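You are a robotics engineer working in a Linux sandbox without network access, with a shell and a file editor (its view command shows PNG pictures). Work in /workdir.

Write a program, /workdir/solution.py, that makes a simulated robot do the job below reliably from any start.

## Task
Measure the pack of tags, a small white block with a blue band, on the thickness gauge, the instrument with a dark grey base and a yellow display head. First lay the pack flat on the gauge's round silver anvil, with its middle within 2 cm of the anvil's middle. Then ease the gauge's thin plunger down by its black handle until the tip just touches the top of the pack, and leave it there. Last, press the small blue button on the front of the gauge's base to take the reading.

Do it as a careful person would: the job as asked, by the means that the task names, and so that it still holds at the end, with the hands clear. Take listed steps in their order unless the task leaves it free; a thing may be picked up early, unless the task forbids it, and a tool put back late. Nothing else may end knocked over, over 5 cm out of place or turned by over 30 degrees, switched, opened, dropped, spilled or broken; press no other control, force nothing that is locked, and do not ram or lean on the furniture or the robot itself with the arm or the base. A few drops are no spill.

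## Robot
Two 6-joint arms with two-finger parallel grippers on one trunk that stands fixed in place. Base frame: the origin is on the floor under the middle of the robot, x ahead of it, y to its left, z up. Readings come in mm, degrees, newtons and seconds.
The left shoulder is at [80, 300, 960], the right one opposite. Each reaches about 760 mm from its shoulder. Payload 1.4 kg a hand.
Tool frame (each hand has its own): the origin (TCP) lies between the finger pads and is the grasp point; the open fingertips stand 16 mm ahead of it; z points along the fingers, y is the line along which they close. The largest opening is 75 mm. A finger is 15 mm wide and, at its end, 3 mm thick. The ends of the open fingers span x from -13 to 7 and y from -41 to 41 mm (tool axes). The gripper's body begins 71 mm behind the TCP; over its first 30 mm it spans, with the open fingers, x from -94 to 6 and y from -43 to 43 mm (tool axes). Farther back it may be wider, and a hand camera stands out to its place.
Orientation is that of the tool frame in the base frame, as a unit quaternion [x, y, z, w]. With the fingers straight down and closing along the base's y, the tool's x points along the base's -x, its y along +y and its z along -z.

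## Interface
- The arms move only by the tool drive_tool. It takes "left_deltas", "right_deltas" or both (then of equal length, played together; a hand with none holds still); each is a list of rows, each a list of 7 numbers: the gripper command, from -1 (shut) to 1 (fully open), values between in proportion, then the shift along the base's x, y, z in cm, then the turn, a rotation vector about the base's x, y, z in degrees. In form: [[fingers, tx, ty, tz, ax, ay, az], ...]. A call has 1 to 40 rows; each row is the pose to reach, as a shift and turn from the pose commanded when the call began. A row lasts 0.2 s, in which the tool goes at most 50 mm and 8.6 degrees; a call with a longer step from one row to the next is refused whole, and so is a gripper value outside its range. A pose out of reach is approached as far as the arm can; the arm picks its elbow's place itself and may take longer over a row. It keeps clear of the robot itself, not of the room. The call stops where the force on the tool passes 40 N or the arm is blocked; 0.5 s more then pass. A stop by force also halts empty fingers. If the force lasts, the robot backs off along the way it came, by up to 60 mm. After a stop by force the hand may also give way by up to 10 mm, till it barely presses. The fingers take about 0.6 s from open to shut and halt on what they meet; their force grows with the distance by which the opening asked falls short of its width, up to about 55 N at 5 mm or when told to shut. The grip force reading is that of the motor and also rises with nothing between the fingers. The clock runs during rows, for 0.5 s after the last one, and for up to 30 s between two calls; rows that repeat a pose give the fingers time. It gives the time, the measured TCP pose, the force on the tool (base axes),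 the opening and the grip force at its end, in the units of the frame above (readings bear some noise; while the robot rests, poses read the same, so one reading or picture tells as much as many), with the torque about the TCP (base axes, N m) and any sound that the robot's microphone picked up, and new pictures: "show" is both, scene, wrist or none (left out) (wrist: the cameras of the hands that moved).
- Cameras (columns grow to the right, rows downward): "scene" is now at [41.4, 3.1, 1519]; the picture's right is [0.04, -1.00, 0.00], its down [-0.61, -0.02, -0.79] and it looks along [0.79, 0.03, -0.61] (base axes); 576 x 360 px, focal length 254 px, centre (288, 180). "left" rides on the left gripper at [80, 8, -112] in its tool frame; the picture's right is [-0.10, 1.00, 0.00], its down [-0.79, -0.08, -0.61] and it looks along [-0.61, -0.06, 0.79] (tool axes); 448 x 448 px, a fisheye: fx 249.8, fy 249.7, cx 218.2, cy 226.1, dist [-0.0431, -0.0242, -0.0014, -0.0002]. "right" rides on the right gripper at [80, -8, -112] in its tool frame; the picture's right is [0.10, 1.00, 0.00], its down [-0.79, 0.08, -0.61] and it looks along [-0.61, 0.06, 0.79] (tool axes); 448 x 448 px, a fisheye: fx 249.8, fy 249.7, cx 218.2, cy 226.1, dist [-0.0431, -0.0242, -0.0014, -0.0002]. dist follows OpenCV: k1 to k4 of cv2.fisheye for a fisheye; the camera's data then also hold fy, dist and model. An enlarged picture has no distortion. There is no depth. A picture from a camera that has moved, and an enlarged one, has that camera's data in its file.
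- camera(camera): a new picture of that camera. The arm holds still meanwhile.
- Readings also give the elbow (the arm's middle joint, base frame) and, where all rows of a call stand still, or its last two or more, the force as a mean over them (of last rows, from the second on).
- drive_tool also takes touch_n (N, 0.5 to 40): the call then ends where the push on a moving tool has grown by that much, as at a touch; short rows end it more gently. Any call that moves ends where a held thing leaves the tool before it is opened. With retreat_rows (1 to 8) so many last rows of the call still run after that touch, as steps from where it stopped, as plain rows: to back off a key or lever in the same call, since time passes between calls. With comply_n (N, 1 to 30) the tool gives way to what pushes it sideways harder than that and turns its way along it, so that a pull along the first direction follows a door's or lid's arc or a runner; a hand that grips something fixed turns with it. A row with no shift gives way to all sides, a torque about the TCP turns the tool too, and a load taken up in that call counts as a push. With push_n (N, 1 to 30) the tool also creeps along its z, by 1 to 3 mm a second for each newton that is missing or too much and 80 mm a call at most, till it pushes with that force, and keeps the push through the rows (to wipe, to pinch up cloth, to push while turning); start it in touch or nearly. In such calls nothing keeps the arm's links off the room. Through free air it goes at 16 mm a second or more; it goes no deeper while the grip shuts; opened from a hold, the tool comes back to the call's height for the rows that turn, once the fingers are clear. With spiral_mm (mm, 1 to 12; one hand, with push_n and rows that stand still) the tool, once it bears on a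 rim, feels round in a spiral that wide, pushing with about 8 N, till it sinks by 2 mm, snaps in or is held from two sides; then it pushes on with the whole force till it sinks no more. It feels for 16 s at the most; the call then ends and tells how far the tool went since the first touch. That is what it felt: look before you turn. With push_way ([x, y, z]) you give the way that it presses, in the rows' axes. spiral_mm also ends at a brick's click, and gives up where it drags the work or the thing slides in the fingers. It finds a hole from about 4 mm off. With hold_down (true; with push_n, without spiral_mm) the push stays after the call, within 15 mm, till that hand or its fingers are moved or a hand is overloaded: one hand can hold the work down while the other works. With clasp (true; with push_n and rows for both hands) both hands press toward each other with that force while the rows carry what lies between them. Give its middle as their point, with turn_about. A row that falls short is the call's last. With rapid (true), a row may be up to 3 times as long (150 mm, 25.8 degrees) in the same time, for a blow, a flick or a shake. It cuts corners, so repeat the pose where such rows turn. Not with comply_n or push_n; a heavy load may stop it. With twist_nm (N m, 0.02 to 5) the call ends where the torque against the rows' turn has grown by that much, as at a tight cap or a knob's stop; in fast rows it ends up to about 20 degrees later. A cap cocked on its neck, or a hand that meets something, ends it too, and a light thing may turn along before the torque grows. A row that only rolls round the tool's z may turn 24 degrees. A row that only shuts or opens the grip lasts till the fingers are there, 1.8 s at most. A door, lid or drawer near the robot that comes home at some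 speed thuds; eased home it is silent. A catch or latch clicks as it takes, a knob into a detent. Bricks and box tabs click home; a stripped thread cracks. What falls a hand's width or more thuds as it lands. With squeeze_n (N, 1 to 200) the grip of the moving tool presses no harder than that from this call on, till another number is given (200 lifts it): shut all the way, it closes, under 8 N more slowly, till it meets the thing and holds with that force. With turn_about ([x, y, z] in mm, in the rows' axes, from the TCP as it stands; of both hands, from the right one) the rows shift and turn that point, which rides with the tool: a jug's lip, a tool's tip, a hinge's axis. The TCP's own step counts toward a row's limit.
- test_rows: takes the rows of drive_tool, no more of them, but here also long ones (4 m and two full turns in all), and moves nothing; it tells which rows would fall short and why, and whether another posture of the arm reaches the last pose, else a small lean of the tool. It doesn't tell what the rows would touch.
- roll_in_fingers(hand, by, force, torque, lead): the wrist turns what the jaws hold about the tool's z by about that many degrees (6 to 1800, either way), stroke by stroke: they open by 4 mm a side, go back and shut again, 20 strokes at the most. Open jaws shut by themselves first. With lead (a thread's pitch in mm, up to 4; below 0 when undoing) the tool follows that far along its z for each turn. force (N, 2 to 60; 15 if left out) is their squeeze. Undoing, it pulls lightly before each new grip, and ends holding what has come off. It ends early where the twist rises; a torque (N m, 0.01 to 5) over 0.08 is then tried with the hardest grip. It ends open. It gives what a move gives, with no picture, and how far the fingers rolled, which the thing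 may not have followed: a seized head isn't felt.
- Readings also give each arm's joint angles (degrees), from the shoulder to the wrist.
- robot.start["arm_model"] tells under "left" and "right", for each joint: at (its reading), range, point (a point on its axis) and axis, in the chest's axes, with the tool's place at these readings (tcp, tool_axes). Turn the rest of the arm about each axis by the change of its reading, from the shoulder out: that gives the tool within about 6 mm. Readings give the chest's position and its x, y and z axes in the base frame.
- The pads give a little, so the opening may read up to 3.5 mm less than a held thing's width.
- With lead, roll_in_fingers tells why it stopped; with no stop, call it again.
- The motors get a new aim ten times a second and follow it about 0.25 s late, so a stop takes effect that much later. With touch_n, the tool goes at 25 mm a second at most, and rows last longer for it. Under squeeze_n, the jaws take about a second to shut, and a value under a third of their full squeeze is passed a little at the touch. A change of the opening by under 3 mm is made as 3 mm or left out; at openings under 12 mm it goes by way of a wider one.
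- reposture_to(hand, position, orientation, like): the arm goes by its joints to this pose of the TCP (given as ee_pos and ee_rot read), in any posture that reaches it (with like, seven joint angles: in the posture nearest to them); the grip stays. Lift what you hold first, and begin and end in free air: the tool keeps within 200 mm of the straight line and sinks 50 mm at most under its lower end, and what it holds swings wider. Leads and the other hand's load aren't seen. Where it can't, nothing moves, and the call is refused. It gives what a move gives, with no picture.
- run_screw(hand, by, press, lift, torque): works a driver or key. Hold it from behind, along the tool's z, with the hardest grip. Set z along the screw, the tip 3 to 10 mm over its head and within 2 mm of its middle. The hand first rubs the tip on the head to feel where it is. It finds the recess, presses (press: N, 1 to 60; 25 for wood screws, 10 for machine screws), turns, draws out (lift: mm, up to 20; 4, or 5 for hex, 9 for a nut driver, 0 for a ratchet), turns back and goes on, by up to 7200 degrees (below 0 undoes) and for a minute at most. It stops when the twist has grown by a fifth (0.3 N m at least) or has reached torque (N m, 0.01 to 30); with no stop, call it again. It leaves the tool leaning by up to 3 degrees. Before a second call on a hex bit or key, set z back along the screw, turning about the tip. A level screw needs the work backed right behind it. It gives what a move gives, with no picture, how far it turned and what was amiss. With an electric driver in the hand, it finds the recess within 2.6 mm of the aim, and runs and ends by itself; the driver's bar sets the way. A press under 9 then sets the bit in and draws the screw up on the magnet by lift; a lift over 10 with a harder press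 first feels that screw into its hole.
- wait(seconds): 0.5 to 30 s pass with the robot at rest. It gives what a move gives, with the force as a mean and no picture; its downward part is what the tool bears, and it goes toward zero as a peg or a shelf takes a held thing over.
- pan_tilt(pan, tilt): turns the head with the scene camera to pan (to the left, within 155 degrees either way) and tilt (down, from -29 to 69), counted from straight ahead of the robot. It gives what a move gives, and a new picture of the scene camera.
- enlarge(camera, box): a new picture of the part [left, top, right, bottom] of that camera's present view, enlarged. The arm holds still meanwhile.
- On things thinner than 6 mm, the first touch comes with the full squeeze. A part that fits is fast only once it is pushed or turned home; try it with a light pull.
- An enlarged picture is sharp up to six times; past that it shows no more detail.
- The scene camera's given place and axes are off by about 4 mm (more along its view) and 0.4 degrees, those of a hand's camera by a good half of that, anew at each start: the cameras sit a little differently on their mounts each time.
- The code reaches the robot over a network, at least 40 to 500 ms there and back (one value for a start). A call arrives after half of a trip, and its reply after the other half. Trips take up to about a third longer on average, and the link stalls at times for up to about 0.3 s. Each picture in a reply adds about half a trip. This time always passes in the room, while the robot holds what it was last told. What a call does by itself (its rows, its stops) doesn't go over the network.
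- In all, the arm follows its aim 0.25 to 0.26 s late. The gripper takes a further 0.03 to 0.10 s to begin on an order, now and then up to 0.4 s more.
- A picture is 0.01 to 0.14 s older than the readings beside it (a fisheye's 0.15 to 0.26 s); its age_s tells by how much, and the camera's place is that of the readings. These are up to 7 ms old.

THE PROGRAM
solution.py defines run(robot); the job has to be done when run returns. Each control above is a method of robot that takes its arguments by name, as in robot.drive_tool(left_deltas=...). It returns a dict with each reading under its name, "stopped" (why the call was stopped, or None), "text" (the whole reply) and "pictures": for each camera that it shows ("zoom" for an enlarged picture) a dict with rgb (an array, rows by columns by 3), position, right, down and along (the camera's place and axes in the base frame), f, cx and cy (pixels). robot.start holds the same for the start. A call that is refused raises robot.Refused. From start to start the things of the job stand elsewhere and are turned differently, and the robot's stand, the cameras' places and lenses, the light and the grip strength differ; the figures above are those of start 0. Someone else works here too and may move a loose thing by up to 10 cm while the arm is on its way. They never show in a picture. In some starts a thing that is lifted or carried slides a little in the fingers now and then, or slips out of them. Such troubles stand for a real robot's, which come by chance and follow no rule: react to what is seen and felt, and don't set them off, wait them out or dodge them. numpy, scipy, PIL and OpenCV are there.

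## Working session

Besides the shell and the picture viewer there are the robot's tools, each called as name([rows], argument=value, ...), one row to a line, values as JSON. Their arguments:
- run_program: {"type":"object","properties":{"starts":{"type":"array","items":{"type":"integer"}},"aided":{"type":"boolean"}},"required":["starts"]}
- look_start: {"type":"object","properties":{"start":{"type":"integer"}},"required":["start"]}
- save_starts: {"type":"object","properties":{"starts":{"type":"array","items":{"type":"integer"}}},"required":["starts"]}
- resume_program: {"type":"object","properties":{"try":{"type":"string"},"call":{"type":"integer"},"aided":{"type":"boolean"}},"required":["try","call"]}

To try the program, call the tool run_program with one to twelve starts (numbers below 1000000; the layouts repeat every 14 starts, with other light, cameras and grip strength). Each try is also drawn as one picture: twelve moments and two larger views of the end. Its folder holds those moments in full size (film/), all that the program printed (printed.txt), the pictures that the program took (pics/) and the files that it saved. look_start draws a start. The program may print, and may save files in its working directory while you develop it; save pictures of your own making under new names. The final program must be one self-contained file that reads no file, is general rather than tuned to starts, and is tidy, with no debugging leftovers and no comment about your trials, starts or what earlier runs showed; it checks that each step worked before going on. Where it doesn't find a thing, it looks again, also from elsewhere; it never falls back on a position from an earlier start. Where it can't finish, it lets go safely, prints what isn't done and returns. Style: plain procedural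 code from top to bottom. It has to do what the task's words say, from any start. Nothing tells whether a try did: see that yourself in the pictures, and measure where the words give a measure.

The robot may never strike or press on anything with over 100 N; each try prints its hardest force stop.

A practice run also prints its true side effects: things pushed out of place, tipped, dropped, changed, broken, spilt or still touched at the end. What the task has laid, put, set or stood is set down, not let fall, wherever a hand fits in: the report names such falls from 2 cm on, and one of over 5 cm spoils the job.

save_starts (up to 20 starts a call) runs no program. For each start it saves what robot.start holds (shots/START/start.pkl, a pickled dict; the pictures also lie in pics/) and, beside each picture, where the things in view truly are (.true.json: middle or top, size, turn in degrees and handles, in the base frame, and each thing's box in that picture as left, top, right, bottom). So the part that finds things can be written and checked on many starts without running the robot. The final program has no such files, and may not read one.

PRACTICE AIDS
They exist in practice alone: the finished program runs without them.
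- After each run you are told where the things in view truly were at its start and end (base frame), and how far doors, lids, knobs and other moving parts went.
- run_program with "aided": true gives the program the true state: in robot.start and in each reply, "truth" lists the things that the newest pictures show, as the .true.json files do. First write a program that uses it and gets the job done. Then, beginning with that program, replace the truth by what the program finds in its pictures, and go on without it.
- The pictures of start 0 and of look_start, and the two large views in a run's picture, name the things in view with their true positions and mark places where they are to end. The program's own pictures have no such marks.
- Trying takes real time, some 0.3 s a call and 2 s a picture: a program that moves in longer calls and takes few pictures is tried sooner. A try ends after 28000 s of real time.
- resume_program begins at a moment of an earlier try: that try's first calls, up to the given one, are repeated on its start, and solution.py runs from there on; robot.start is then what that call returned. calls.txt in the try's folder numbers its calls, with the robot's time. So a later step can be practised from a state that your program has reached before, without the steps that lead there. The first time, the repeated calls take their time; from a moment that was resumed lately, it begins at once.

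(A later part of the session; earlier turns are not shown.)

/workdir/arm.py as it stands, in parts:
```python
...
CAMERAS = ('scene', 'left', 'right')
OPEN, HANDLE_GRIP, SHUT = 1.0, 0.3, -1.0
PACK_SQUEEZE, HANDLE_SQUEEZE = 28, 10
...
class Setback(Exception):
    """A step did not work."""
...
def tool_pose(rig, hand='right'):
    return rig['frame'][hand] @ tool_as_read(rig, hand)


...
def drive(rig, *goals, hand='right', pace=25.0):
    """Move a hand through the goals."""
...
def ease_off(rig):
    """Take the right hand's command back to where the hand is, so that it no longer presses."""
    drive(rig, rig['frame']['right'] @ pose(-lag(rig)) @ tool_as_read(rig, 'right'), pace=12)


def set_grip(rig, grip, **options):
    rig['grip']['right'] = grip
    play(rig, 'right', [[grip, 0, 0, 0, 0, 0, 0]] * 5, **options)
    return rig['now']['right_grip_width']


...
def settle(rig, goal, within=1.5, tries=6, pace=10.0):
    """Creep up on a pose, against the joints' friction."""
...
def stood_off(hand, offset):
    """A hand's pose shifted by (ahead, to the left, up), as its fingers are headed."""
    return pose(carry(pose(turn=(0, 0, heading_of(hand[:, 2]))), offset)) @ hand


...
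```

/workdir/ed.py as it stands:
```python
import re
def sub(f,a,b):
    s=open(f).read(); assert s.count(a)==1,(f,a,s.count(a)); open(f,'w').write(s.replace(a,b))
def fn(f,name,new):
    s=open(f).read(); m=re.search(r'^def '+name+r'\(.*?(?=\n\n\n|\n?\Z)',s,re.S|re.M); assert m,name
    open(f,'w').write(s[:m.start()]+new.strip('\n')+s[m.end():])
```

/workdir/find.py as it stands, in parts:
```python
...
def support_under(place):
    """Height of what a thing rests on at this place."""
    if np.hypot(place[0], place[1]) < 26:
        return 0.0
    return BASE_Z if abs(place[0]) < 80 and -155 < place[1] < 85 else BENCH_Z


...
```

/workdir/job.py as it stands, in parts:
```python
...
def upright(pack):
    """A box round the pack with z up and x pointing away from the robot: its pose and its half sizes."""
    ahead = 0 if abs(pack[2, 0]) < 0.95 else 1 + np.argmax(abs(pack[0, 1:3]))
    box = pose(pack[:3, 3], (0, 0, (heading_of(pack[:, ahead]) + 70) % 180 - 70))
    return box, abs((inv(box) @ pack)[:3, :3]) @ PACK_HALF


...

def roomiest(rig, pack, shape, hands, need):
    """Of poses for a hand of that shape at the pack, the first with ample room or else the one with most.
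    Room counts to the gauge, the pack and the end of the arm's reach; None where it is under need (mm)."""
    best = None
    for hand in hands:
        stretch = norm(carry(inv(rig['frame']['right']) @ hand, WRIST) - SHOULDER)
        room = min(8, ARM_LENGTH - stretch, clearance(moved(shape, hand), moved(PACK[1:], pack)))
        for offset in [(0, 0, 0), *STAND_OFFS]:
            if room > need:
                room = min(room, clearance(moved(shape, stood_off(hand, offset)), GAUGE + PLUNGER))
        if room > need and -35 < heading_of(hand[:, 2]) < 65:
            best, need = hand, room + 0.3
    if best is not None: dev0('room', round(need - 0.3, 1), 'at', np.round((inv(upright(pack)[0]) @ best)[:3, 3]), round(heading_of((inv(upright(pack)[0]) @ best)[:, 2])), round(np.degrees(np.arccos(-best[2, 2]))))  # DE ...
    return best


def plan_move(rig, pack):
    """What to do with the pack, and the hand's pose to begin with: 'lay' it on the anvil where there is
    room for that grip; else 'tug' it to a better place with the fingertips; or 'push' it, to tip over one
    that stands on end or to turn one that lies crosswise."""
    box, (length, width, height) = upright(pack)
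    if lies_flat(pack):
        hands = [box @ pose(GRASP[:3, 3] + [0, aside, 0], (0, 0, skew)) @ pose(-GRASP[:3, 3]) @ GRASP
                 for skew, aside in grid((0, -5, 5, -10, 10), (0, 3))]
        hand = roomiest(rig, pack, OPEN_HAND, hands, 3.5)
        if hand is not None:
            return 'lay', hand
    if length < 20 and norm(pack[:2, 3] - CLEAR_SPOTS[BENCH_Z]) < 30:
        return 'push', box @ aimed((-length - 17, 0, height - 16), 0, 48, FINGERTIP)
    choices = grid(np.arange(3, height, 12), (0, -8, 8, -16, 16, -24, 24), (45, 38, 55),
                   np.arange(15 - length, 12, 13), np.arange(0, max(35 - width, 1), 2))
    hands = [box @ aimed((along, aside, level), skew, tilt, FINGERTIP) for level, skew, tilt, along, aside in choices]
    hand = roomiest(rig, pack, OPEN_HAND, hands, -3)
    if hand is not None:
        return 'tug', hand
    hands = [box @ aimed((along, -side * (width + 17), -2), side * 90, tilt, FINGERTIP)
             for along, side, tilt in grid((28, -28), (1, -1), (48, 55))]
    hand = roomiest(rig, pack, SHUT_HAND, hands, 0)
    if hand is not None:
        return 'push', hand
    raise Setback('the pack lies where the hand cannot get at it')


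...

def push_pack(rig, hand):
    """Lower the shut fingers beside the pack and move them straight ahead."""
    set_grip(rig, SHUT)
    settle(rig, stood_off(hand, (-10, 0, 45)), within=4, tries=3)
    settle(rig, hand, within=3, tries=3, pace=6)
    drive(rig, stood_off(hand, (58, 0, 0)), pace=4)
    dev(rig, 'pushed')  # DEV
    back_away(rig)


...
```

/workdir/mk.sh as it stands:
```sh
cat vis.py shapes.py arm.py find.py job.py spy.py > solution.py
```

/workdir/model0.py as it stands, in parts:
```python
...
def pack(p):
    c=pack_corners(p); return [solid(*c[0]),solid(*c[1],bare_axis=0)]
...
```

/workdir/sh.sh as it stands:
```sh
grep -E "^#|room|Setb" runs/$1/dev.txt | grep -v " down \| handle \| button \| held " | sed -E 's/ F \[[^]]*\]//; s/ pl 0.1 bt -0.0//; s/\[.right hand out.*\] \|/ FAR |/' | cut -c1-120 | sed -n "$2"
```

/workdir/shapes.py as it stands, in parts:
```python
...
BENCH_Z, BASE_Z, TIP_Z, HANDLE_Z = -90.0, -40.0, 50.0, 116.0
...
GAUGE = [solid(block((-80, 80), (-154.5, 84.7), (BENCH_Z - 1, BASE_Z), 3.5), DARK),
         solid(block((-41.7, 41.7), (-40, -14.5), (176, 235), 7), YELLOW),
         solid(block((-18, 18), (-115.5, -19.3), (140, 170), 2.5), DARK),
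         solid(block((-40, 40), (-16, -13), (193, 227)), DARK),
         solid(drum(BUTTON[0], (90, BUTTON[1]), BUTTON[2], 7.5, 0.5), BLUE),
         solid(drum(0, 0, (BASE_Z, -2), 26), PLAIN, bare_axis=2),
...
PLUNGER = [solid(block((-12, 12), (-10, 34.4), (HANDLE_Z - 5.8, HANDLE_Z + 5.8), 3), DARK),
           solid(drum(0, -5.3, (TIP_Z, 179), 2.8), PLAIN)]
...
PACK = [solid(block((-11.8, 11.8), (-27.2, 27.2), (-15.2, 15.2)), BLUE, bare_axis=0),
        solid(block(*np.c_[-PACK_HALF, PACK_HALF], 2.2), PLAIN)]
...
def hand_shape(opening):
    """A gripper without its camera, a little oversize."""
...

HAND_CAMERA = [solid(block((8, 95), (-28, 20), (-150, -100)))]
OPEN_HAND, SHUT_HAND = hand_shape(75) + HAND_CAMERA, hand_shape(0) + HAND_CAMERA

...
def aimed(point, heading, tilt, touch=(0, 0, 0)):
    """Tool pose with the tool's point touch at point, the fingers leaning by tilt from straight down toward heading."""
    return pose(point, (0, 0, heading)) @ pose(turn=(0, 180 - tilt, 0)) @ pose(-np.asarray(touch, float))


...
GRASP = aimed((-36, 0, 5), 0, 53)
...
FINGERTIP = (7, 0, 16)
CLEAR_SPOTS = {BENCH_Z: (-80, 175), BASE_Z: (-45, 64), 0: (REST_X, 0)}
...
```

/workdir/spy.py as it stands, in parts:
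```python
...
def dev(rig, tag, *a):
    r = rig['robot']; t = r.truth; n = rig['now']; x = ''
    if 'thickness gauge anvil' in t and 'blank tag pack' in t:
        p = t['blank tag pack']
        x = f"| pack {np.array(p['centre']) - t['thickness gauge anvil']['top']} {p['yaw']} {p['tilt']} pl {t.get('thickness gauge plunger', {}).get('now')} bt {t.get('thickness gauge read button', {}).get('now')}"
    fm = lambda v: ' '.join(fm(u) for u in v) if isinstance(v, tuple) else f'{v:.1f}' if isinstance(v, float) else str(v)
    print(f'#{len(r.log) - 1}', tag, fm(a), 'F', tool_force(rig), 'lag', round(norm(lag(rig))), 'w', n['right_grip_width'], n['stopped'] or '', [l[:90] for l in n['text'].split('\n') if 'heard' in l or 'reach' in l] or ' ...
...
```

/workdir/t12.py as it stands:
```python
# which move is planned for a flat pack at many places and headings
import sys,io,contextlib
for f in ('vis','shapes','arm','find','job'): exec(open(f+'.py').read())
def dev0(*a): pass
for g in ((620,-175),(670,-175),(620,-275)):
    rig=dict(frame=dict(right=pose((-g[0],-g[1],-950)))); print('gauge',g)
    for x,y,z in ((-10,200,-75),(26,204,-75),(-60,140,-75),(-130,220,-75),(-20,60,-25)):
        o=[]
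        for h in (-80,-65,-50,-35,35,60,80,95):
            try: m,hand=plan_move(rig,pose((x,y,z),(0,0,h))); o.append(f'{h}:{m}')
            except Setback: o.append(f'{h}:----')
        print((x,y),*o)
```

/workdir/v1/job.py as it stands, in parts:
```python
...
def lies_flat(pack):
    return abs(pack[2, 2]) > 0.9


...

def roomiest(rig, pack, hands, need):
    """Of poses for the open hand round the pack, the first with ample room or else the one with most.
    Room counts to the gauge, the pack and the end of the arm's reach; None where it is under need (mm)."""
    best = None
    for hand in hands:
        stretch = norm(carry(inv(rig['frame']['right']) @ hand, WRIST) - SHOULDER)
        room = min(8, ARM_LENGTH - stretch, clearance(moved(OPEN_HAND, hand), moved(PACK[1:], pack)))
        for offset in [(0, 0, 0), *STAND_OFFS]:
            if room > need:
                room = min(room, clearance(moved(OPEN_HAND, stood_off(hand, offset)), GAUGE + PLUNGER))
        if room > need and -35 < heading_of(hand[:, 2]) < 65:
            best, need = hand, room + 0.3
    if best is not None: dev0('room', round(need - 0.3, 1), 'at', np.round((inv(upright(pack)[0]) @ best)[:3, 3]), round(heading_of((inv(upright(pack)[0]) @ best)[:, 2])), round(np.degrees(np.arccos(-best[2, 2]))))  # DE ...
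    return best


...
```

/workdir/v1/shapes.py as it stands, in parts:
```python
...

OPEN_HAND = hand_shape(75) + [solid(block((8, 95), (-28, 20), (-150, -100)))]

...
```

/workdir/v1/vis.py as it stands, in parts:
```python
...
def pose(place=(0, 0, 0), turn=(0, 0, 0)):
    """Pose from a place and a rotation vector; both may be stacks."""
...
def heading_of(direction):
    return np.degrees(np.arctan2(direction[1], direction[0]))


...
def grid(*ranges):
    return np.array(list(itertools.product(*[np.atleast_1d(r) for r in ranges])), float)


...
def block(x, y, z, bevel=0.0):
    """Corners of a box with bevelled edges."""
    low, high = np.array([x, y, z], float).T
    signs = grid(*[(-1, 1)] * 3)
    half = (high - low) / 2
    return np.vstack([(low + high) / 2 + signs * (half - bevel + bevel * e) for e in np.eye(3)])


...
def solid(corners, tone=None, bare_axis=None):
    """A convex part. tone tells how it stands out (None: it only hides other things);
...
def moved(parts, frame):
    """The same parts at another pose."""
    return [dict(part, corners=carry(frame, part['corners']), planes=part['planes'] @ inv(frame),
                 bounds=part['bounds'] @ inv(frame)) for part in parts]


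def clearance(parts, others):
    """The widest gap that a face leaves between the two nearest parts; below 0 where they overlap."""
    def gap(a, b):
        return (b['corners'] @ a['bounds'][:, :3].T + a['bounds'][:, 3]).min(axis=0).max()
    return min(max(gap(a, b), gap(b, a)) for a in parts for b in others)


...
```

View /workdir/m.png

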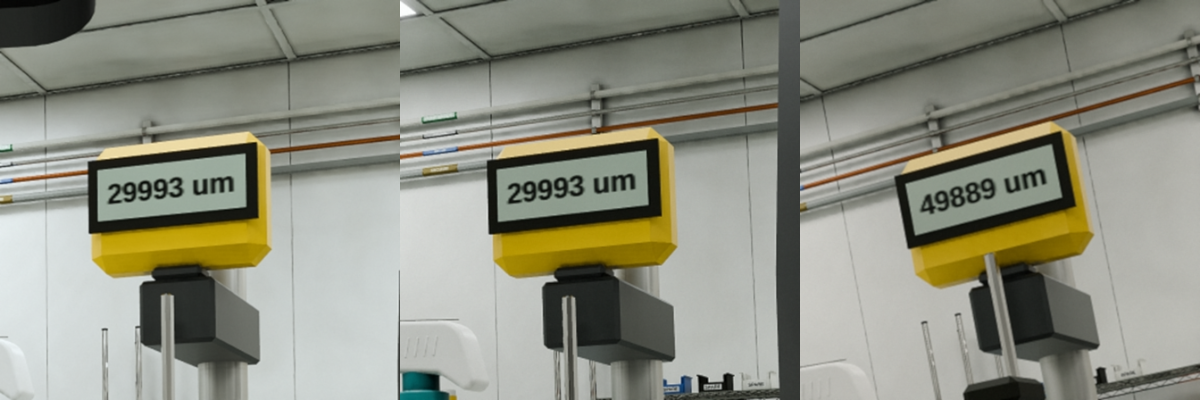

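run_program(starts=[7,12,3], aided=true)

```text
start 7: the program ran to its end; ended at 392 s after 191 calls; force stops 0; side effects: none; picture: runs/020_start7/film.png
truly, at the start (base frame, mm): blank tag pack middle [580.0, -4.0, 875.0], turned -180.0 degrees; thickness gauge anvil top [620.0, -175.0, 950.0], turned 90.0 degrees; thickness gauge plunger middle [620.0, -166.0, 1066.0], slid to 0.1 (shut 0.0, open 50.0); thickness gauge read button middle [580.0, -83.0, 891.0], slid to -0.0 (shut 0.0, open 3.0); tool unit top drawer middle [700.0, 139.0, 728.0], slid to 0.0 (shut 0.0, open 408.0); chip tray middle [770.0, -248.0, 864.0], turned 175.0 degrees; spray bottle middle [773.0, -319.0, 996.0], turned 180.0 degrees
truly, at the end (base frame, mm): blank tag pack middle [613.0, -177.0, 965.0], turned 179.0 degrees; thickness gauge anvil top [620.0, -175.0, 950.0], turned 90.0 degrees; thickness gauge plunger middle [620.0, -166.0, 1046.0], slid to 20.0 (shut 0.0, open 50.0); thickness gauge read button middle [580.0, -83.0, 891.0], slid to -0.0 (shut 0.0, open 3.0); tool unit top drawer middle [700.0, 139.0, 728.0], slid to 0.0 (shut 0.0, open 408.0); wafer tweezers middle [820.0, 78.0, 864.0], turned 110.0 degrees; spray bottle middle [773.0, -319.0, 996.0], turned 180.0 degrees; chip tray middle [770.0, -248.0, 864.0], turned 175.0 degrees; second spray bottle trigger middle [811.0, -320.0, 1085.0], turned to -0.0 degrees (shut 0.0, open 20.0); wafer carrier middle [790.0, -58.0, 867.0], turned 170.0 degrees
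truly, parts that move: thickness gauge plunger slides from 0 (shut) to 50 (open) mm: 0.1 at the start, 0 to 20 on the way, 20 at the end; thickness gauge read button slides from 0 (shut) to 3 (open) mm: -0 at the start, -0 to 2.8 on the way, -0 at the end; tool unit top drawer slides from 0 (shut) to 408 (open) mm: 0 at the start, 0 to 0 on the way, 0 at the end; second spray bottle trigger turns from 0 (shut) to 20 (open) degrees: -0 at the start, -0 to -0 on the way, -0 at the end; tool unit third drawer slides from 0 (shut) to 408 (open) mm: 0 at the start, 0 to 0 on the way, 0 at the end
Setback: hack
 Setback: the fingers did not close on the pack

start 12: the program ran to its end; ended at 313 s after 226 calls; force stops 0; side effects: none; picture: runs/020_start12/film.png
truly, at the start (base frame, mm): blank tag pack middle [584.0, -10.0, 875.0], turned -180.0 degrees; thickness gauge anvil top [620.0, -175.0, 950.0], turned 90.0 degrees; thickness gauge plunger middle [620.0, -166.0, 1066.0], slid to 0.1 (shut 0.0, open 50.0); thickness gauge read button middle [580.0, -83.0, 891.0], slid to -0.0 (shut 0.0, open 3.0); tool unit top drawer middle [700.0, 139.0, 728.0], slid to 0.0 (shut 0.0, open 408.0); chip tray middle [809.0, -310.0, 864.0], turned 175.0 degrees; spray bottle middle [810.0, -380.0, 995.0], turned 180.0 degrees
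truly, at the end (base frame, mm): blank tag pack middle [612.0, -175.0, 965.0], turned -180.0 degrees; thickness gauge anvil top [620.0, -175.0, 950.0], turned 90.0 degrees; thickness gauge plunger middle [620.0, -166.0, 1046.0], slid to 20.0 (shut 0.0, open 50.0); thickness gauge read button middle [580.0, -83.0, 891.0], slid to -0.0 (shut 0.0, open 3.0); tool unit top drawer middle [700.0, 139.0, 728.0], slid to 0.0 (shut 0.0, open 408.0); wafer tweezers middle [859.0, 16.0, 864.0], turned 110.0 degrees; spray bottle middle [810.0, -380.0, 995.0], turned 180.0 degrees; chip tray middle [809.0, -310.0, 864.0], turned 175.0 degrees
truly, parts that move: thickness gauge plunger slides from 0 (shut) to 50 (open) mm: 0.1 at the start, 0.1 to 20 on the way, 20 at the end; thickness gauge read button slides from 0 (shut) to 3 (open) mm: -0 at the start, -0 to 2.6 on the way, -0 at the end; tool unit top drawer slides from 0 (shut) to 408 (open) mm: 0 at the start, 0 to 0 on the way, 0 at the end; tool unit third drawer slides from 0 (shut) to 408 (open) mm: 0 at the start, 0 to 0 on the way, 0 at the end; second spray bottle trigger turns from 0 (shut) to 20 (open) degrees: -0 at the start, -0 to -0 on the way, -0 at the end
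Setback: hack
 Setback: the right hand was stopped: stopped in row 6 (right hand): the held thing left the tool; the commanded pose is now the measured one

start 3: the program ran to its end; ended at 363 s after 193 calls; force stops 0; side effects: none; picture: runs/020_start3/film.png
truly, at the start (base frame, mm): blank tag pack middle [526.0, -131.0, 875.0], turned -180.0 degrees; thickness gauge anvil top [620.0, -275.0, 950.0], turned 90.0 degrees; thickness gauge plunger middle [620.0, -266.0, 1066.0], slid to 0.1 (shut 0.0, open 50.0); thickness gauge read button middle [580.0, -183.0, 891.0], slid to -0.0 (shut 0.0, open 3.0); wafer carrier middle [790.0, -277.0, 867.0], turned 170.0 degrees; chip tray middle [770.0, -467.0, 864.0], turned 175.0 degrees; tool unit top drawer middle [700.0, 39.0, 728.0], slid to 0.0 (shut 0.0, open 408.0); spray bottle middle [771.0, -537.0, 995.0], turned 180.0 degrees
truly, at the end (base frame, mm): blank tag pack middle [613.0, -274.0, 965.0], turned -180.0 degrees; thickness gauge anvil top [620.0, -275.0, 950.0], turned 90.0 degrees; thickness gauge plunger middle [620.0, -266.0, 1046.0], slid to 20.0 (shut 0.0, open 50.0); thickness gauge read button middle [580.0, -183.0, 891.0], slid to -0.0 (shut 0.0, open 3.0); tool unit top drawer middle [700.0, 39.0, 728.0], slid to 0.0 (shut 0.0, open 408.0); wafer carrier middle [790.0, -277.0, 867.0], turned 170.0 degrees; wafer tweezers middle [820.0, -141.0, 864.0], turned 110.0 degrees; chip tray middle [770.0, -467.0, 864.0], turned 175.0 degrees; spray bottle middle [771.0, -537.0, 995.0], turned 180.0 degrees
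truly, parts that move: thickness gauge plunger slides from 0 (shut) to 50 (open) mm: 0.1 at the start, -0 to 20 on the way, 20 at the end; thickness gauge read button slides from 0 (shut) to 3 (open) mm: -0 at the start, -0 to 2.9 on the way, -0 at the end; tool unit top drawer slides from 0 (shut) to 408 (open) mm: 0 at the start, 0 to 0 on the way, 0 at the end; tool unit third drawer slides from 0 (shut) to 408 (open) mm: 0 at the start, 0 to 0 on the way, 0 at the end; second spray bottle trigger turns from 0 (shut) to 20 (open) degrees: -0 at the start, -0 to -0 on the way, -0 at the end
Setback: the pack is not where it was seen
 Setback: hack
```

```bash
cd /workdir && for d in 020_start3 018_start1; do echo == $d; grep -B8 -m1 "not where" runs/$d/dev.txt | grep -v fits | sed 's/array//g' | cut -c1-150; grep -A12 -m1 "not where" runs/$d/dev.txt | grep -E "^#|pack scene" | cut -c1-150; done; echo; grep -B12 -A1 -m1 "did not close" runs/020_start7/dev.txt | grep -v "fits\|reg " | sed 's/array//g'| cut -c1-150; echo; grep -B7 -A1 -m1 "held thing" runs/020_start12/dev.txt | grep -v "fits\|reg " | cut -c1-150; sh sh.sh 020_start12 '/HACK/,$p' | head -24
```

```text
== 020_start3
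  reg right 173 213 [-4.8  3.6 -0. ] [-0.5 -0.1 -0.2]
  pack right [25. 33.] [26. 41.] 0.86 (([-98.7, 145.3, -75. ]), ([ 0.1, -0.1,  0.8]))
  meas [59. 78.] [ 62. 105.] 0.85 [-100.4  145.   -74.2] [ 0.3 -0.5  0.8] diff [-1.7 -0.3  0.8] [ 0.2 -0.5  0. ]
   room 8.0 at [-36.   0.   5.] 0 53
  reg right 179 209 [-1.4  1.3 -1.1] [-0.1 -0.2 -0.2]
  pack right [10. 13.] [17. 29.] 0.5 (([-66.8, -47.9, -24.8]), ([-0.1,  0.1, 98. ]))
  meas [ 1. 34.] [55. 96.] 0.13 [-92.3 137.3 -72.2] [ 0.4 -0.3  3.6] diff [ 8.  -7.8  1.9] [0.1 0.2 2.8]
Setback: the pack is not where it was seen
#25 opened  F [-2.5 -1.9 -0.9] lag 5 w 74.9   | pack [-39. 176. -75.] -180.0 0 pl 0.1 bt -0.0
#31 state False 0.1 F [2.4 0.8 1. ] lag 3 w 74.9   | pack [-39. 176. -75.] -180.0 0 pl 0.1 bt -0.0
  pack scene [29. 36.] [35. 45.] 0.77 (array([-40.3, 176.1, -75.3]), array([-0.3, -0. , -0.5]))
== 018_start1
  reg right 190 219 [ 2.1  0.5 -0.8] [ 0.3 -0.5 -0. ]
  pack right [27. 32.] [27. 41.] 0.86 (([-24.9, 147.7, -74.6]), ([ -0.3,   0.1, 178.5]))
  meas [54. 81.] [58. 99.] 0.87 [-20.2 148.4 -75.8] [ -1.    0.2 179.2] diff [-4.7 -0.8 -1.2] [0.  0.4 0.7]
   room 8.0 at [-36.   0.   5.] 0 53
  reg right 135 166 [ 1.4 -0.3 -0.2] [ 0.  -0.1  0.1]
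  pack right [ 9. 16.] [24. 26.] 0.43 (([-25.9, -10.4, -24.1]), ([-0., -0., 74.]))
  meas [ 0. 33.] [ 58. 109.] 0.11 [-28.5 146.4 -77. ] [   0.4    0.2 -172.8] diff [ 8.2  2.1 -1.2] [-0.3 -0.3  8. ]
Setback: the pack is not where it was seen
#25 opened  F [-7.  -4.2 -0.4] w 74.9   | pack [ 56. 157. -75.] -180.0 0 pl 0.1 bt -0.0
#32 state False 0.1 F [2.8 2.3 2.6] w 74.9   | pack [ 56. 157. -75.] -180.0 0 pl 0.1 bt -0.0
  pack scene [26. 35.] [26. 40.] 0.9 (array([ 56.4, 158.2, -75. ]), array([-0. , -0.1,  0.5]))

   room 7.9 at [-37.  11.  18.] -16 55
  meas [86. 78.] [ 90. 116.] 0.84 [-10.3  70.5 -12.5] [88.  25.2 26.3] diff [ 4.  -3.6  3.5] [0.3 0.3 0.7]
   room 8.0 at [-37.  10.  42.] -24 55
  meas [73. 82.] [ 76. 101.] 0.88 [-11.3  70.4 -12.6] [88.  25.1 25.8] diff [-0.9 -0.1 -0.5] [-0.  -0.4 -0.2]
   room 8.0 at [-37.   8.  42.] -24 55
#60 over [-1.2  0.3  1.6] 0.4 F [4.3 1.3 2.4] lag 6 w 72.9   | pack [-11.  70. -13.] -147.0 90 pl 0.1 bt -0.0
#62 in [ 0.6 -0.5  0.5] 0.4 F [-2.1 -1.   0.2] lag 7 w 72.9   | pack [-11.  70. -13.] -147.0 90 pl 0.1 bt -0.0
#63 shut [-0.8 -0.8  0.1] 0.3 F [-1.1 -0.   1.3] lag 7 w 0.0   | pack [  1.  63. -13.] -171.0 90 pl 0.1 bt -0.0
Setback: the fingers did not close on the pack
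#63 opened  F [-1.1 -0.   1.3] lag 7 w 0.0   | pack [  1.  63. -13.] -171.0 90 pl 0.1 bt -0.0

  pack right [30. 40.] [31. 49.] 0.87 (array([-71.8, 178.1, -75.5]), array([-0. , -0.4, -4.5]))
  meas [52. 77.] [55. 93.] 0.87 [-67.4 178.6 -75.9] [-0.  -0.3 -4.3] diff [ 4.3  0.8 -0.4] [-0.   0.   0.2]
   room 8.0 at [-36.   0.   5.] 0 53
#93 over [-1.2 -0.3  1.4] 0.3 F [1.4 2.5 2.2] lag 8 w 75.0   | pack [-71. 177. -75.] 176.0 0 pl 0.1 bt -0.0
#97 in [-0.3  0.1  0.9] 0.1 F [-1.4 -1.1 -0.4] lag 3 w 75.0   | pack [-71. 177. -75.] 176.0 0 pl 0.1 bt -0.0
#98 shut [-0.4  0.2  1. ] 0.1 F [-2.8 -2.2 -0.3] lag 3 w 53.8   | pack [-71. 178. -75.] 176.0 0 pl 0.1 bt -0.0
#100 carried [ 0.5 -1.7 -0.1] 0.5 F [ 2.6  2.1 -2.2] lag 25 w 53.8   | pack [-91. 178.  -1.] 176.0 0 pl 0.1 bt -0.0
Setback: the right hand was stopped: stopped in row 6 (right hand): the held thing left the tool; the commanded pose is now the measured one
#102 opened  F [ 0.8 -0.8  0.3] lag 0 w 38.6   | pack [-85. 112. -63.] -168.0 90 pl 0.1 bt -0.0
#40 HACK  lag 22 w 59.6   | pack [ 11. 272. -75.] 168.0 0
Setback: hack
#41 opened  lag 12 w 72.7   | pack [ 11. 272. -75.] 168.0 0
#46 state False 0.5 lag 3 w 72.7   | pack [ 11. 272. -75.] 168.0 0
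   room 3.6 at [-36.  -4.  18.] 24 55
   room 2.6 at [-36.  -4.  18.] 24 55
   room 0.8 at [-36.  -4.  18.] 24 55
#60 over [-0.5 -0.4 -1.6] 0.3 lag 7 w 72.7   | pack [ 11. 272. -75.] 168.0 0
#64 in [-0.4  0.6  3.8] 0.5 lag 9 w 72.7   | pack [ 11. 272. -75.] 168.0 0
#65 shut [1.  1.2 0.9] 0.8 lag 6 w 55.7   | pack [ 18. 278. -75.] -178.0 0
#67 tug  lag 20 w 54.9   | pack [-84. 176. -73.] 174.0 2
#71 tug  lag 6 w 54.3   | pack [-68. 176. -68.] 176.0 9
#72 opened  lag 3 w 75.0   | pack [-71. 177. -75.] 176.0 0
#79 state False 0.3 lag 1 w 75.0   | pack [-71. 177. -75.] 176.0 0
   room 8.0 at [-36.   0.   5.] 0 53
   room 8.0 at [-36.   0.   5.] 0 53
   room 8.0 at [-36.   0.   5.] 0 53
#93 over [-1.2 -0.3  1.4] 0.3 lag 8 w 75.0   | pack [-71. 177. -75.] 176.0 0
#97 in [-0.3  0.1  0.9] 0.1 lag 3 w 75.0   | pack [-71. 177. -75.] 176.0 0
#98 shut [-0.4  0.2  1. ] 0.1 lag 3 w 53.8   | pack [-71. 178. -75.] 176.0 0
#100 carried [ 0.5 -1.7 -0.1] 0.5 lag 25 w 53.8   | pack [-91. 178.  -1.] 176.0 0
#102 opened  lag 0 w 38.6   | pack [-85. 112. -63.] -168.0 90
#108 state False 0.2 lag 3 w 38.6   | pack [-85. 112. -63.] -168.0 90
   room 8.0 at [-35.   0.  19.] 0 45
```

```bash
cd /workdir && sh mk.sh && sed -n '40,52p' runs/019_start7/calls.txt | cut -c1-110; sed -n '44,50p' runs/019_start12/calls.txt | cut -c1-110; grep -m1 -A40 HACK runs/019_start7/dev.txt | grep "^#" | head -3 | cut -c1-60;  grep -m1 -A40 HACK runs/019_start12/dev.txt | grep "^#" | head -3 | cut -c1-60
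```

```text
40 83.0 s camera
41 86.6 s drive_tool
42 87.2 s enlarge
43 89.9 s drive_tool
44 93.0 s drive_tool
45 95.2 s drive_tool
46 95.8 s camera
47 97.6 s enlarge
48 98.8 s enlarge
49 100.7 s drive_tool
50 101.2 s camera
51 102.2 s enlarge
52 109.6 s enlarge
44 62.5 s drive_tool
45 64.5 s drive_tool
46 64.5 s camera
47 65.4 s enlarge
48 66.0 s enlarge
49 67.1 s drive_tool
50 67.2 s camera
#42 HACK  F [ 2.8  1.4 -0.4] lag 12 w 59.8   | pack [-10. 20
#43 opened  F [ 3.2  1.4 -0.8] lag 10 w 72.9   | pack [-10. 
#48 state False -0.1 F [-0.4 -0.7 -0.9] lag 2 w 72.9   | pac
#42 HACK  F [ 2.4  1.4 -0.9] lag 14 w 59.8  ['heard: click']
#43 opened  F [ 1.9  1.3 -1.5] lag 9 w 72.8   | pack [ 26. 2
#48 state False 0.3 F [3.  1.7 0.5] lag 5 w 72.8   | pack [ 
```

resume_program(try="019_start7", call=45, aided=true)

```text
start 7: the program ran to its end; ended at 518 s after 188 calls; force stops 0; side effects: none; picture: runs/021_start7/film.png
truly, at the start (base frame, mm): blank tag pack middle [580.0, -4.0, 875.0], turned -180.0 degrees; thickness gauge anvil top [620.0, -175.0, 950.0], turned 90.0 degrees; thickness gauge plunger middle [620.0, -166.0, 1066.0], slid to 0.1 (shut 0.0, open 50.0); thickness gauge read button middle [580.0, -83.0, 891.0], slid to -0.0 (shut 0.0, open 3.0); tool unit top drawer middle [700.0, 139.0, 728.0], slid to 0.0 (shut 0.0, open 408.0); chip tray middle [770.0, -248.0, 864.0], turned 175.0 degrees; spray bottle middle [773.0, -319.0, 996.0], turned 180.0 degrees
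truly, at the end (base frame, mm): blank tag pack middle [639.0, 49.0, 875.0], turned 135.0 degrees; thickness gauge anvil top [620.0, -175.0, 950.0], turned 90.0 degrees; thickness gauge plunger middle [620.0, -166.0, 1066.0], slid to 0.1 (shut 0.0, open 50.0); thickness gauge read button middle [580.0, -83.0, 891.0], slid to -0.0 (shut 0.0, open 3.0); spray bottle middle [773.0, -319.0, 996.0], turned 180.0 degrees; chip tray middle [770.0, -248.0, 864.0], turned 175.0 degrees; wafer carrier middle [790.0, -58.0, 867.0], turned 170.0 degrees; wafer tweezers middle [820.0, 78.0, 864.0], turned 110.0 degrees
truly, parts that move: thickness gauge plunger slides from 0 (shut) to 50 (open) mm: 0.1 at the start, 0.1 to 0.1 on the way, 0.1 at the end; thickness gauge read button slides from 0 (shut) to 3 (open) mm: -0 at the start, -0 to -0 on the way, -0 at the end; tool unit top drawer slides from 0 (shut) to 408 (open) mm: 0 at the start, 0 to 0 on the way, 0 at the end; second spray bottle trigger turns from 0 (shut) to 20 (open) degrees: -0 at the start, -0 to -0 on the way, -0 at the end; tool unit third drawer slides from 0 (shut) to 408 (open) mm: 0 at the start, 0 to 0 on the way, 0 at the end
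Setback: the pack is not where it was seen
 Setback: the pack is not where it was seen
 Setback: the pack is not where it was seen
 Setback: the pack is not where it was seen
 Setback: the pack is not where it was seen
 Setback: the pack is not where it was seen
 Setback: the pack is not where it was seen
 Setback: the pack is not where it was seen
 Setback: the pack is not where it was seen
 Setback: the pack is not where it was seen
 Setback: the pack is not where it was seen
 Not done: laying the pack on the anvil; easing the plunger down; pressing the button
```

resume_program(try="019_start12", call=45, aided=true)

```text
start 12: the program ran to its end; ended at 449 s after 268 calls; force stops 0; side effects: none; picture: runs/022_start12/film.png
truly, at the start (base frame, mm): blank tag pack middle [584.0, -10.0, 875.0], turned -180.0 degrees; thickness gauge anvil top [620.0, -175.0, 950.0], turned 90.0 degrees; thickness gauge plunger middle [620.0, -166.0, 1066.0], slid to 0.1 (shut 0.0, open 50.0); thickness gauge read button middle [580.0, -83.0, 891.0], slid to -0.0 (shut 0.0, open 3.0); tool unit top drawer middle [700.0, 139.0, 728.0], slid to 0.0 (shut 0.0, open 408.0); chip tray middle [809.0, -310.0, 864.0], turned 175.0 degrees; spray bottle middle [810.0, -380.0, 995.0], turned 180.0 degrees
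truly, at the end (base frame, mm): 
truly, parts that move: thickness gauge plunger slides from 0 (shut) to 50 (open) mm: 0.1 at the start, 0.1 to 0.1 on the way, 0.1 at the end; thickness gauge read button slides from 0 (shut) to 3 (open) mm: -0 at the start, -0 to -0 on the way, -0 at the end; tool unit top drawer slides from 0 (shut) to 408 (open) mm: 0 at the start, 0 to 0 on the way, 0 at the end; tool unit third drawer slides from 0 (shut) to 408 (open) mm: 0 at the start, 0 to 0 on the way, 0 at the end; second spray bottle trigger turns from 0 (shut) to 20 (open) degrees: -0 at the start, -0 to -0 on the way, -0 at the end
Setback: the pack is not where it was seen
 Setback: the pack is not where it was seen
 Setback: the pack is not where it was seen
 Not done: laying the pack on the anvil; easing the plunger down; pressing the button
```

```bash
cd /workdir && for d in 021_start7 022_start12; do echo == $d; grep -v "fits\|reg \|plunger" runs/$d/dev.txt | sed -E 's/array//g; s/ F \[[^]]*\]//; s/ pl 0.1 bt -0.0//' | cut -c1-125 | sed -n '2,34p'; done
```

```text
== 021_start7
  meas [ 6. 60.] [ 82. 113.] 0.23 [13.4 21.4 17. ] [-0.8  0.1  0.3] diff [13.4 21.4  2. ] [-0.8  0.1  0.3]
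#13 state False 0.1 lag 3 w 72.9   | pack [-10. 201. -75.] 114.0 0
  pack scene [33. 39.] [33. 49.] 0.88 (([ -9.9, 204. , -75.1]), ([  0.1,  -0.1, 114.3]))
  meas [73. 89.] [ 73. 110.] 0.91 [-11.5 203.9 -73.4] [ -0.   -0.4 114.3] diff [0.5 1.5 1.6] [-0.3 -0.1  0. ]
   room 8.0 at [ 28. -53.  13.] 90 55
  pack right [27. 27.] [27. 45.] 0.8 (([ -9.3, 200.8, -75.5]), ([  0.1,   0.1, 112.1]))
  meas [72. 59.] [ 72. 116.] 0.8 [-10.5 201.4 -75.4] [  0.3   0.3 113.9] diff [1.  0.9 0.2] [ 0.2 -0.   1.8]
   room 8.0 at [ 28. -53.  13.] 90 55
  pack right [27. 44.] [33. 53.] 0.79 (([-12.9, 201.4, -75.4]), ([  0. ,   0.1, 113.5]))
  meas [68. 57.] [ 68. 111.] 0.81 [-13.6 201.4 -74.6] [  0.7   0.5 114. ] diff [0.2 0.7 0.8] [ 0.6 -0.3  0.5]
   room 7.8 at [ 28. -51.  14.] 90 48
#29 pushed  lag 4 w 0.0   | pack [ 19. 224. -75.] 135.0 0
  meas [ 5. 58.] [ 79. 110.] 0.23 [14.1 20.6 16.6] [-1.2  0.7 -0.7] diff [14.1 20.6  1.6] [-1.2  0.7 -0.7]
#36 state False -0.1 lag 4 w 0.0   | pack [ 19. 224. -75.] 135.0 0
  pack scene [33. 38.] [33. 49.] 0.88 (([ 19.7, 226.7, -74.9]), ([ -0. ,  -0.1, 135.7]))
  meas [74. 99.] [ 74. 107.] 0.95 [ 17.5 226.4 -72.6] [ -0.3  -0.2 135.5] diff [1.4 1.8 2.3] [-0.2  0.2 -0.3]
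   room 8.0 at [-28. -53.  13.] 90 55
  pack right [13. 10.] [23. 39.] 0.43 (([ 51. , 242.1, -73.5]), ([ -0.1,   0.1, 135. ]))
  meas [32. 33.] [ 69. 112.] 0.4 [ 26.1 220.4 -74.9] [  0.2   0.  130.5] diff [-10.4  -1.7  -2.4] [ 0.3 -0.3 -5. ]
Setback: the pack is not where it was seen
#44 opened  lag 4 w 74.5   | pack [ 19. 224. -75.] 135.0 0
  meas [ 7. 55.] [ 82. 113.] 0.22 [14.4 21.6 17. ] [-0.9  0.1  0.4] diff [14.4 21.6  2. ] [-0.9  0.1  0.4]
#50 state False -0.0 lag 3 w 74.5   | pack [ 19. 224. -75.] 135.0 0
  pack scene [33. 39.] [33. 49.] 0.88 (([ 19.6, 226.7, -74.8]), ([ -0. ,  -0.1, 135.7]))
  meas [74. 99.] [ 74. 107.] 0.95 [ 17.5 226.4 -72.6] [ -0.3  -0.2 135.5] diff [1.3 1.7 2.2] [-0.2  0.2 -0.2]
   room 8.0 at [-28. -53.  13.] 90 55
  pack right [16. 10.] [23. 39.] 0.5 (([ 52.5, 240.4, -73.5]), ([  0. ,   0.1, 133.8]))
  meas [30. 34.] [ 69. 113.] 0.38 [ 27.8 219.6 -76.3] [  0.2   0.  130.7] diff [-12.1  -2.4  -3.8] [ 0.3 -0.3 -4.8]
Setback: the pack is not where it was seen
#58 opened  lag 3 w 74.5   | pack [ 19. 224. -75.] 135.0 0
  meas [ 3. 53.] [ 82. 113.] 0.19 [14.7 19.4 15.9] [-1.4  0.3 -0.2] diff [14.7 19.4  0.9] [-1.4  0.3 -0.2]
#64 state False -0.1 lag 3 w 74.5   | pack [ 19. 224. -75.] 135.0 0
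  pack scene [33. 39.] [33. 49.] 0.88 (([ 19.7, 226.7, -74.9]), ([ -0. ,  -0. , 135.6]))
== 022_start12
  meas [ 2. 57.] [ 83. 113.] 0.19 [18.  13.  14.7] [-0.  -0.2 -2.9] diff [18.  13.  -0.3] [-0.  -0.2 -2.9]
#13 state False 0.2 lag 5 w 72.8   | pack [ 26. 204. -75.] 110.0 180
  pack scene [32. 37.] [32. 53.] 0.85 (([ 25.7, 206.5, -74.8]), ([  0. ,  -0.1, 110.3]))
  meas [63. 79.] [63. 96.] 0.91 [ 24.2 206.3 -73.3] [ -0.1  -0.3 110.3] diff [0.4 1.5 1.5] [-0.2 -0.  -0. ]
   room 8.0 at [ 28. -53.  13.] 90 55
  pack right [25. 32.] [25. 42.] 0.85 (([ 26.1, 204.8, -74.7]), ([ -0. ,  -0.1, 110.6]))
  meas [73. 50.] [ 73. 118.] 0.78 [ 23.7 203.9 -74.2] [ -0.2   0.3 110.3] diff [-0.   2.5  0.6] [ 0.2  0.3 -0.3]
   room 8.0 at [ 28. -53.  13.] 90 55
  pack right [30. 41.] [31. 51.] 0.87 (([ 26. , 204.7, -73.3]), ([ -0.1,  -0.3, 110. ]))
  meas [69. 64.] [ 70. 115.] 0.81 [ 23.6 203.7 -73.8] [  0.3  -0.4 109.6] diff [-0.1  2.6 -0.5] [ 0.1 -0.3 -0.4]
   room 8.0 at [28. 53. 13.] -90 55
#29 pushed  lag 7 w 0.0   | pack [ 49. 207. -75.] 90.0 180
  meas [ 2. 61.] [ 82. 115.] 0.19 [12.7 12.8 13.7] [ 0.2 -0.1  2. ] diff [12.7 12.8 -1.3] [ 0.2 -0.1  2. ]
#36 state False 0.2 lag 1 w 0.0   | pack [ 49. 207. -75.] 90.0 180
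  pack scene [31. 32.] [31. 53.] 0.81 (([ 37.4, 209. , -63.4]), ([69. , 67.2, 72. ]))
  meas [51. 63.] [61. 95.] 0.75 [ 38.3 209.4 -64.5] [68.2 67.4 73.4] diff [ 0.3 -1.2  0.9] [-0.6  1.1  0.4]
   room 8.0 at [-28.  42.  13.] -90 55
  meas [35. 53.] [ 87. 131.] 0.39 [ 39.3 207.3 -63.8] [69.9 68.3 71.7] diff [-2.1  0.8  1. ] [ 1.9 -0.9 -0.2]
Setback: the pack is not where it was seen
#44 opened  lag 8 w 74.6   | pack [ 49. 207. -75.] 90.0 180
  meas [ 2. 53.] [ 84. 115.] 0.17 [20.5 11.  14.5] [ 1.7 -0.5 -6.7] diff [20.5 11.  -0.5] [ 1.7 -0.5 -6.7]
#50 state False 0.2 lag 1 w 74.6   | pack [ 49. 207. -75.] 90.0 180
  pack scene [31. 32.] [31. 52.] 0.82 (([ 49.9, 209.6, -75.1]), ([-0. , -0.1, 90.4]))
  meas [61. 69.] [ 61. 103.] 0.86 [ 48.4 209.5 -73.7] [-0.2 -0.4 90.4] diff [-0.1  1.5  1.4] [-0.3 -0.  -0.1]
   room 8.0 at [-28.  53.  13.] -90 55
  pack right [24. 31.] [25. 41.] 0.84 (([ 49.4, 207.1, -75.2]), ([-0. , -0. , 90.4]))
  meas [73. 62.] [ 73. 119.] 0.81 [ 49.3 207.3 -74.8] [ 0.4 -0.3 90.1] diff [0.2 0.1 0.3] [ 0.1 -0.4 -0.3]
   room 8.0 at [-28.  53.  13.] -90 55
  pack right [31. 42.] [31. 51.] 0.88 (([ 49.3, 208.3, -76.1]), ([ 0.2,  0. , 90.7]))
  meas [69. 67.] [ 69. 115.] 0.83 [ 48.2 208.1 -75.3] [ 0.5  0.6 89.9] diff [-0.2  1.2  0.8] [ 0.5  0.2 -0.8]
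   room 7.8 at [-28.  51.  14.] -90 48
#67 pushed  lag 9 w 0.0  ['right hand out of reach, approached as far as the arm can: row 6 (row 6: the arm is stretc'] | pac
  meas [ 1. 48.] [ 84. 112.] 0.16 [21.7  9.4 13.7] [ 1.4 -0.2 -7.2] diff [21.7  9.4 -1.3] [ 1.4 -0.2 -7.2]
```

```bash
cd /workdir && python3 - <<'E'
from ed import *
sub('shapes.py',"""HAND_CAMERA = [solid(block((8, 95), (-28, 20), (-150, -100)))]
OPEN_HAND, SHUT_HAND = hand_shape(75) + HAND_CAMERA, hand_shape(0) + HAND_CAMERA""","OPEN_HAND = hand_shape(75) + [solid(block((8, 95), (-28, 20), (-150, -100)))]")
sub('job.py','''def roomiest(rig, pack, shape, hands, need):
    """Of poses for a hand of that shape at the pack, the first''','''def roomiest(rig, pack, hands, need):
    """Of poses for the open hand at the pack, the first''')
sub('job.py',"clearance(moved(shape, hand), moved(PACK[1:], pack))","clearance(moved(OPEN_HAND, hand), moved(PACK[1:], pack))")
sub('job.py',"clearance(moved(shape, stood_off(hand, offset)), GAUGE + PLUNGER)","clearance(moved(OPEN_HAND, stood_off(hand, offset)), GAUGE + PLUNGER)")
fn('job.py','plan_move','''
def plan_move(rig, pack):
    """What to do with the pack, and the hand's pose to begin with: 'lay' it on the anvil where there is
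    room for that grip; else 'tip' over one that stands on end, 'tug' it to a better place between the
    fingertips, or 'slide' one that lies crosswise under them."""
    box, (length, width, height) = upright(pack)
    if lies_flat(pack):
        hands = [box @ pose(GRASP[:3, 3] + [0, aside, 0], (0, 0, skew)) @ pose(-GRASP[:3, 3]) @ GRASP
                 for skew, aside in grid((0, -5, 5, -10, 10), (0, 3))]
        hand = roomiest(rig, pack, hands, 3.5)
        if hand is not None:
            return 'lay', hand
    if length < 20 and norm(pack[:2, 3] - CLEAR_SPOTS[BENCH_Z]) < 30:
        return 'tip', box @ aimed((-length - 17, 0, height - 16), 0, 48, FINGERTIP)
    choices = grid(np.arange(3, height, 12), (0, -8, 8, -16, 16, -24, 24), (45, 38, 55),
                   np.arange(15 - length, 12, 13), np.arange(0, max(35 - width, 1), 2))
    hands = [box @ aimed((along, aside, level), skew, tilt, FINGERTIP) for level, skew, tilt, along, aside in choices]
    hand = roomiest(rig, pack, hands, -3)
    if hand is not None:
        return 'tug', hand
    hands = [box @ aimed((0, 0, height + 10), skew, tilt, FINGERTIP) for tilt, skew in grid((48, 58), (90, -90, 70, -70))]
    hand = roomiest(rig, pack, hands, 0)
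    if hand is not None:
        return 'slide', hand
    raise Setback('the pack lies where the hand cannot get at it')
''')
fn('job.py','push_pack','''
def tip_pack(rig, hand):
    """Lower the shut fingers before a pack that stands on end, and push it over near its top."""
    set_grip(rig, SHUT)
    settle(rig, stood_off(hand, (-10, 0, 45)), within=4, tries=3)
    settle(rig, hand, within=3, tries=3, pace=6)
    drive(rig, stood_off(hand, (55, 0, 0)), pace=4)
    dev(rig, 'tipped')  # DEV


def slide_pack(rig, pack, hand):
    """Rest both fingertips on the pack's top, and turn it as they slide it toward the robot."""
    set_grip(rig, SLIDE_GRIP)
    settle(rig, hand, within=3, tries=3, pace=6)
    drive(rig, pose((0, 0, -45)) @ hand, pace=4)
    dev(rig, 'pressed')  # DEV
    spot = pose((*CLEAR_SPOTS[support_under(pack[:3, 3])], pack[2, 3]), (0, 0, 60 - heading_of(hand[:, 2])))
    drive(rig, spot @ pose(-pack[:3, 3]) @ tool_pose(rig), pace=5)
    dev(rig, 'slid')  # DEV
    ease_off(rig)
    settle(rig, pose((0, 0, 40)) @ tool_pose(rig), within=10, tries=2)
    dev(rig, 'lifted off')  # DEV
''')
sub('arm.py',"OPEN, HANDLE_GRIP, SHUT = 1.0, 0.3, -1.0","OPEN, SLIDE_GRIP, HANDLE_GRIP, SHUT = 1.0, 0.6, 0.3, -1.0")
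sub('job.py',"""    else:
        push_pack(rig, hand)
""","""    elif move == 'tip':
        tip_pack(rig, hand)
    else:
        slide_pack(rig, pack, hand)
""")
E
sh mk.sh; python3 t12.py
```

```text
gauge (620, -175)
(-10, 200) -80:slide -65:slide -50:slide -35:tug 35:lay 60:tug 80:tug 95:slide
(26, 204) -80:slide -65:slide -50:slide -35:slide 35:lay 60:tug 80:slide 95:slide
(-60, 140) -80:slide -65:slide -50:tug -35:lay 35:tug 60:tug 80:tug 95:slide
(-130, 220) -80:slide -65:slide -50:tug -35:lay 35:lay 60:lay 80:tug 95:slide
(-20, 60) -80:---- -65:---- -50:tug -35:lay 35:tug 60:slide 80:slide 95:----
gauge (670, -175)
(-10, 200) -80:slide -65:slide -50:slide -35:slide 35:lay 60:tug 80:slide 95:slide
(26, 204) -80:---- -65:---- -50:---- -35:---- 35:lay 60:tug 80:---- 95:----
(-60, 140) -80:slide -65:slide -50:tug -35:lay 35:tug 60:tug 80:tug 95:slide
(-130, 220) -80:slide -65:slide -50:tug -35:lay 35:lay 60:lay 80:tug 95:slide
(-20, 60) -80:---- -65:---- -50:tug -35:lay 35:tug 60:slide 80:slide 95:----
gauge (620, -275)
(-10, 200) -80:slide -65:slide -50:tug -35:lay 35:lay 60:tug 80:tug 95:slide
(26, 204) -80:slide -65:slide -50:tug -35:lay 35:lay 60:tug 80:tug 95:slide
(-60, 140) -80:slide -65:slide -50:tug -35:lay 35:tug 60:tug 80:tug 95:slide
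(-130, 220) -80:slide -65:slide -50:tug -35:lay 35:lay 60:lay 80:tug 95:slide
(-20, 60) -80:---- -65:---- -50:tug -35:lay 35:tug 60:slide 80:slide 95:----
```

resume_program(try="019_start7", call=45, aided=true)

```text
start 7: the program ran to its end; ended at 787 s after 310 calls; force stops 0; side effects: none; picture: runs/023_start7/film.png
truly, at the start (base frame, mm): blank tag pack middle [580.0, -4.0, 875.0], turned -180.0 degrees; thickness gauge anvil top [620.0, -175.0, 950.0], turned 90.0 degrees; thickness gauge plunger middle [620.0, -166.0, 1066.0], slid to 0.1 (shut 0.0, open 50.0); thickness gauge read button middle [580.0, -83.0, 891.0], slid to -0.0 (shut 0.0, open 3.0); tool unit top drawer middle [700.0, 139.0, 728.0], slid to 0.0 (shut 0.0, open 408.0); chip tray middle [770.0, -248.0, 864.0], turned 175.0 degrees; spray bottle middle [773.0, -319.0, 996.0], turned 180.0 degrees
truly, at the end (base frame, mm): blank tag pack middle [611.0, 27.0, 875.0], turned 114.0 degrees; thickness gauge anvil top [620.0, -175.0, 950.0], turned 90.0 degrees; thickness gauge plunger middle [620.0, -166.0, 1066.0], slid to 0.1 (shut 0.0, open 50.0); thickness gauge read button middle [580.0, -83.0, 891.0], slid to -0.0 (shut 0.0, open 3.0); spray bottle middle [773.0, -319.0, 996.0], turned 180.0 degrees; chip tray middle [770.0, -248.0, 864.0], turned 175.0 degrees; wafer carrier middle [790.0, -58.0, 867.0], turned 170.0 degrees; wafer tweezers middle [820.0, 78.0, 864.0], turned 110.0 degrees
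truly, parts that move: thickness gauge plunger slides from 0 (shut) to 50 (open) mm: 0.1 at the start, 0.1 to 0.1 on the way, 0.1 at the end; thickness gauge read button slides from 0 (shut) to 3 (open) mm: -0 at the start, -0 to -0 on the way, -0 at the end; tool unit top drawer slides from 0 (shut) to 408 (open) mm: 0 at the start, 0 to 0 on the way, 0 at the end; second spray bottle trigger turns from 0 (shut) to 20 (open) degrees: -0 at the start, -0 to -0 on the way, -0 at the end; tool unit third drawer slides from 0 (shut) to 408 (open) mm: 0 at the start, 0 to 0 on the way, 0 at the end
Not done: laying the pack on the anvil; easing the plunger down; pressing the button
```

resume_program(try="019_start12", call=45, aided=true)

```text
start 12: the program ran to its end; ended at 555 s after 313 calls; force stops 0; side effects: none; picture: runs/024_start12/film.png
truly, at the start (base frame, mm): blank tag pack middle [584.0, -10.0, 875.0], turned -180.0 degrees; thickness gauge anvil top [620.0, -175.0, 950.0], turned 90.0 degrees; thickness gauge plunger middle [620.0, -166.0, 1066.0], slid to 0.1 (shut 0.0, open 50.0); thickness gauge read button middle [580.0, -83.0, 891.0], slid to -0.0 (shut 0.0, open 3.0); tool unit top drawer middle [700.0, 139.0, 728.0], slid to 0.0 (shut 0.0, open 408.0); chip tray middle [809.0, -310.0, 864.0], turned 175.0 degrees; spray bottle middle [810.0, -380.0, 995.0], turned 180.0 degrees
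truly, at the end (base frame, mm): 
truly, parts that move: thickness gauge plunger slides from 0 (shut) to 50 (open) mm: 0.1 at the start, 0.1 to 0.1 on the way, 0.1 at the end; thickness gauge read button slides from 0 (shut) to 3 (open) mm: -0 at the start, -0 to -0 on the way, -0 at the end; tool unit top drawer slides from 0 (shut) to 408 (open) mm: 0 at the start, 0 to 0 on the way, 0 at the end; tool unit third drawer slides from 0 (shut) to 408 (open) mm: 0 at the start, 0 to 0 on the way, 0 at the end
Not done: laying the pack on the anvil; easing the plunger down; pressing the button
```

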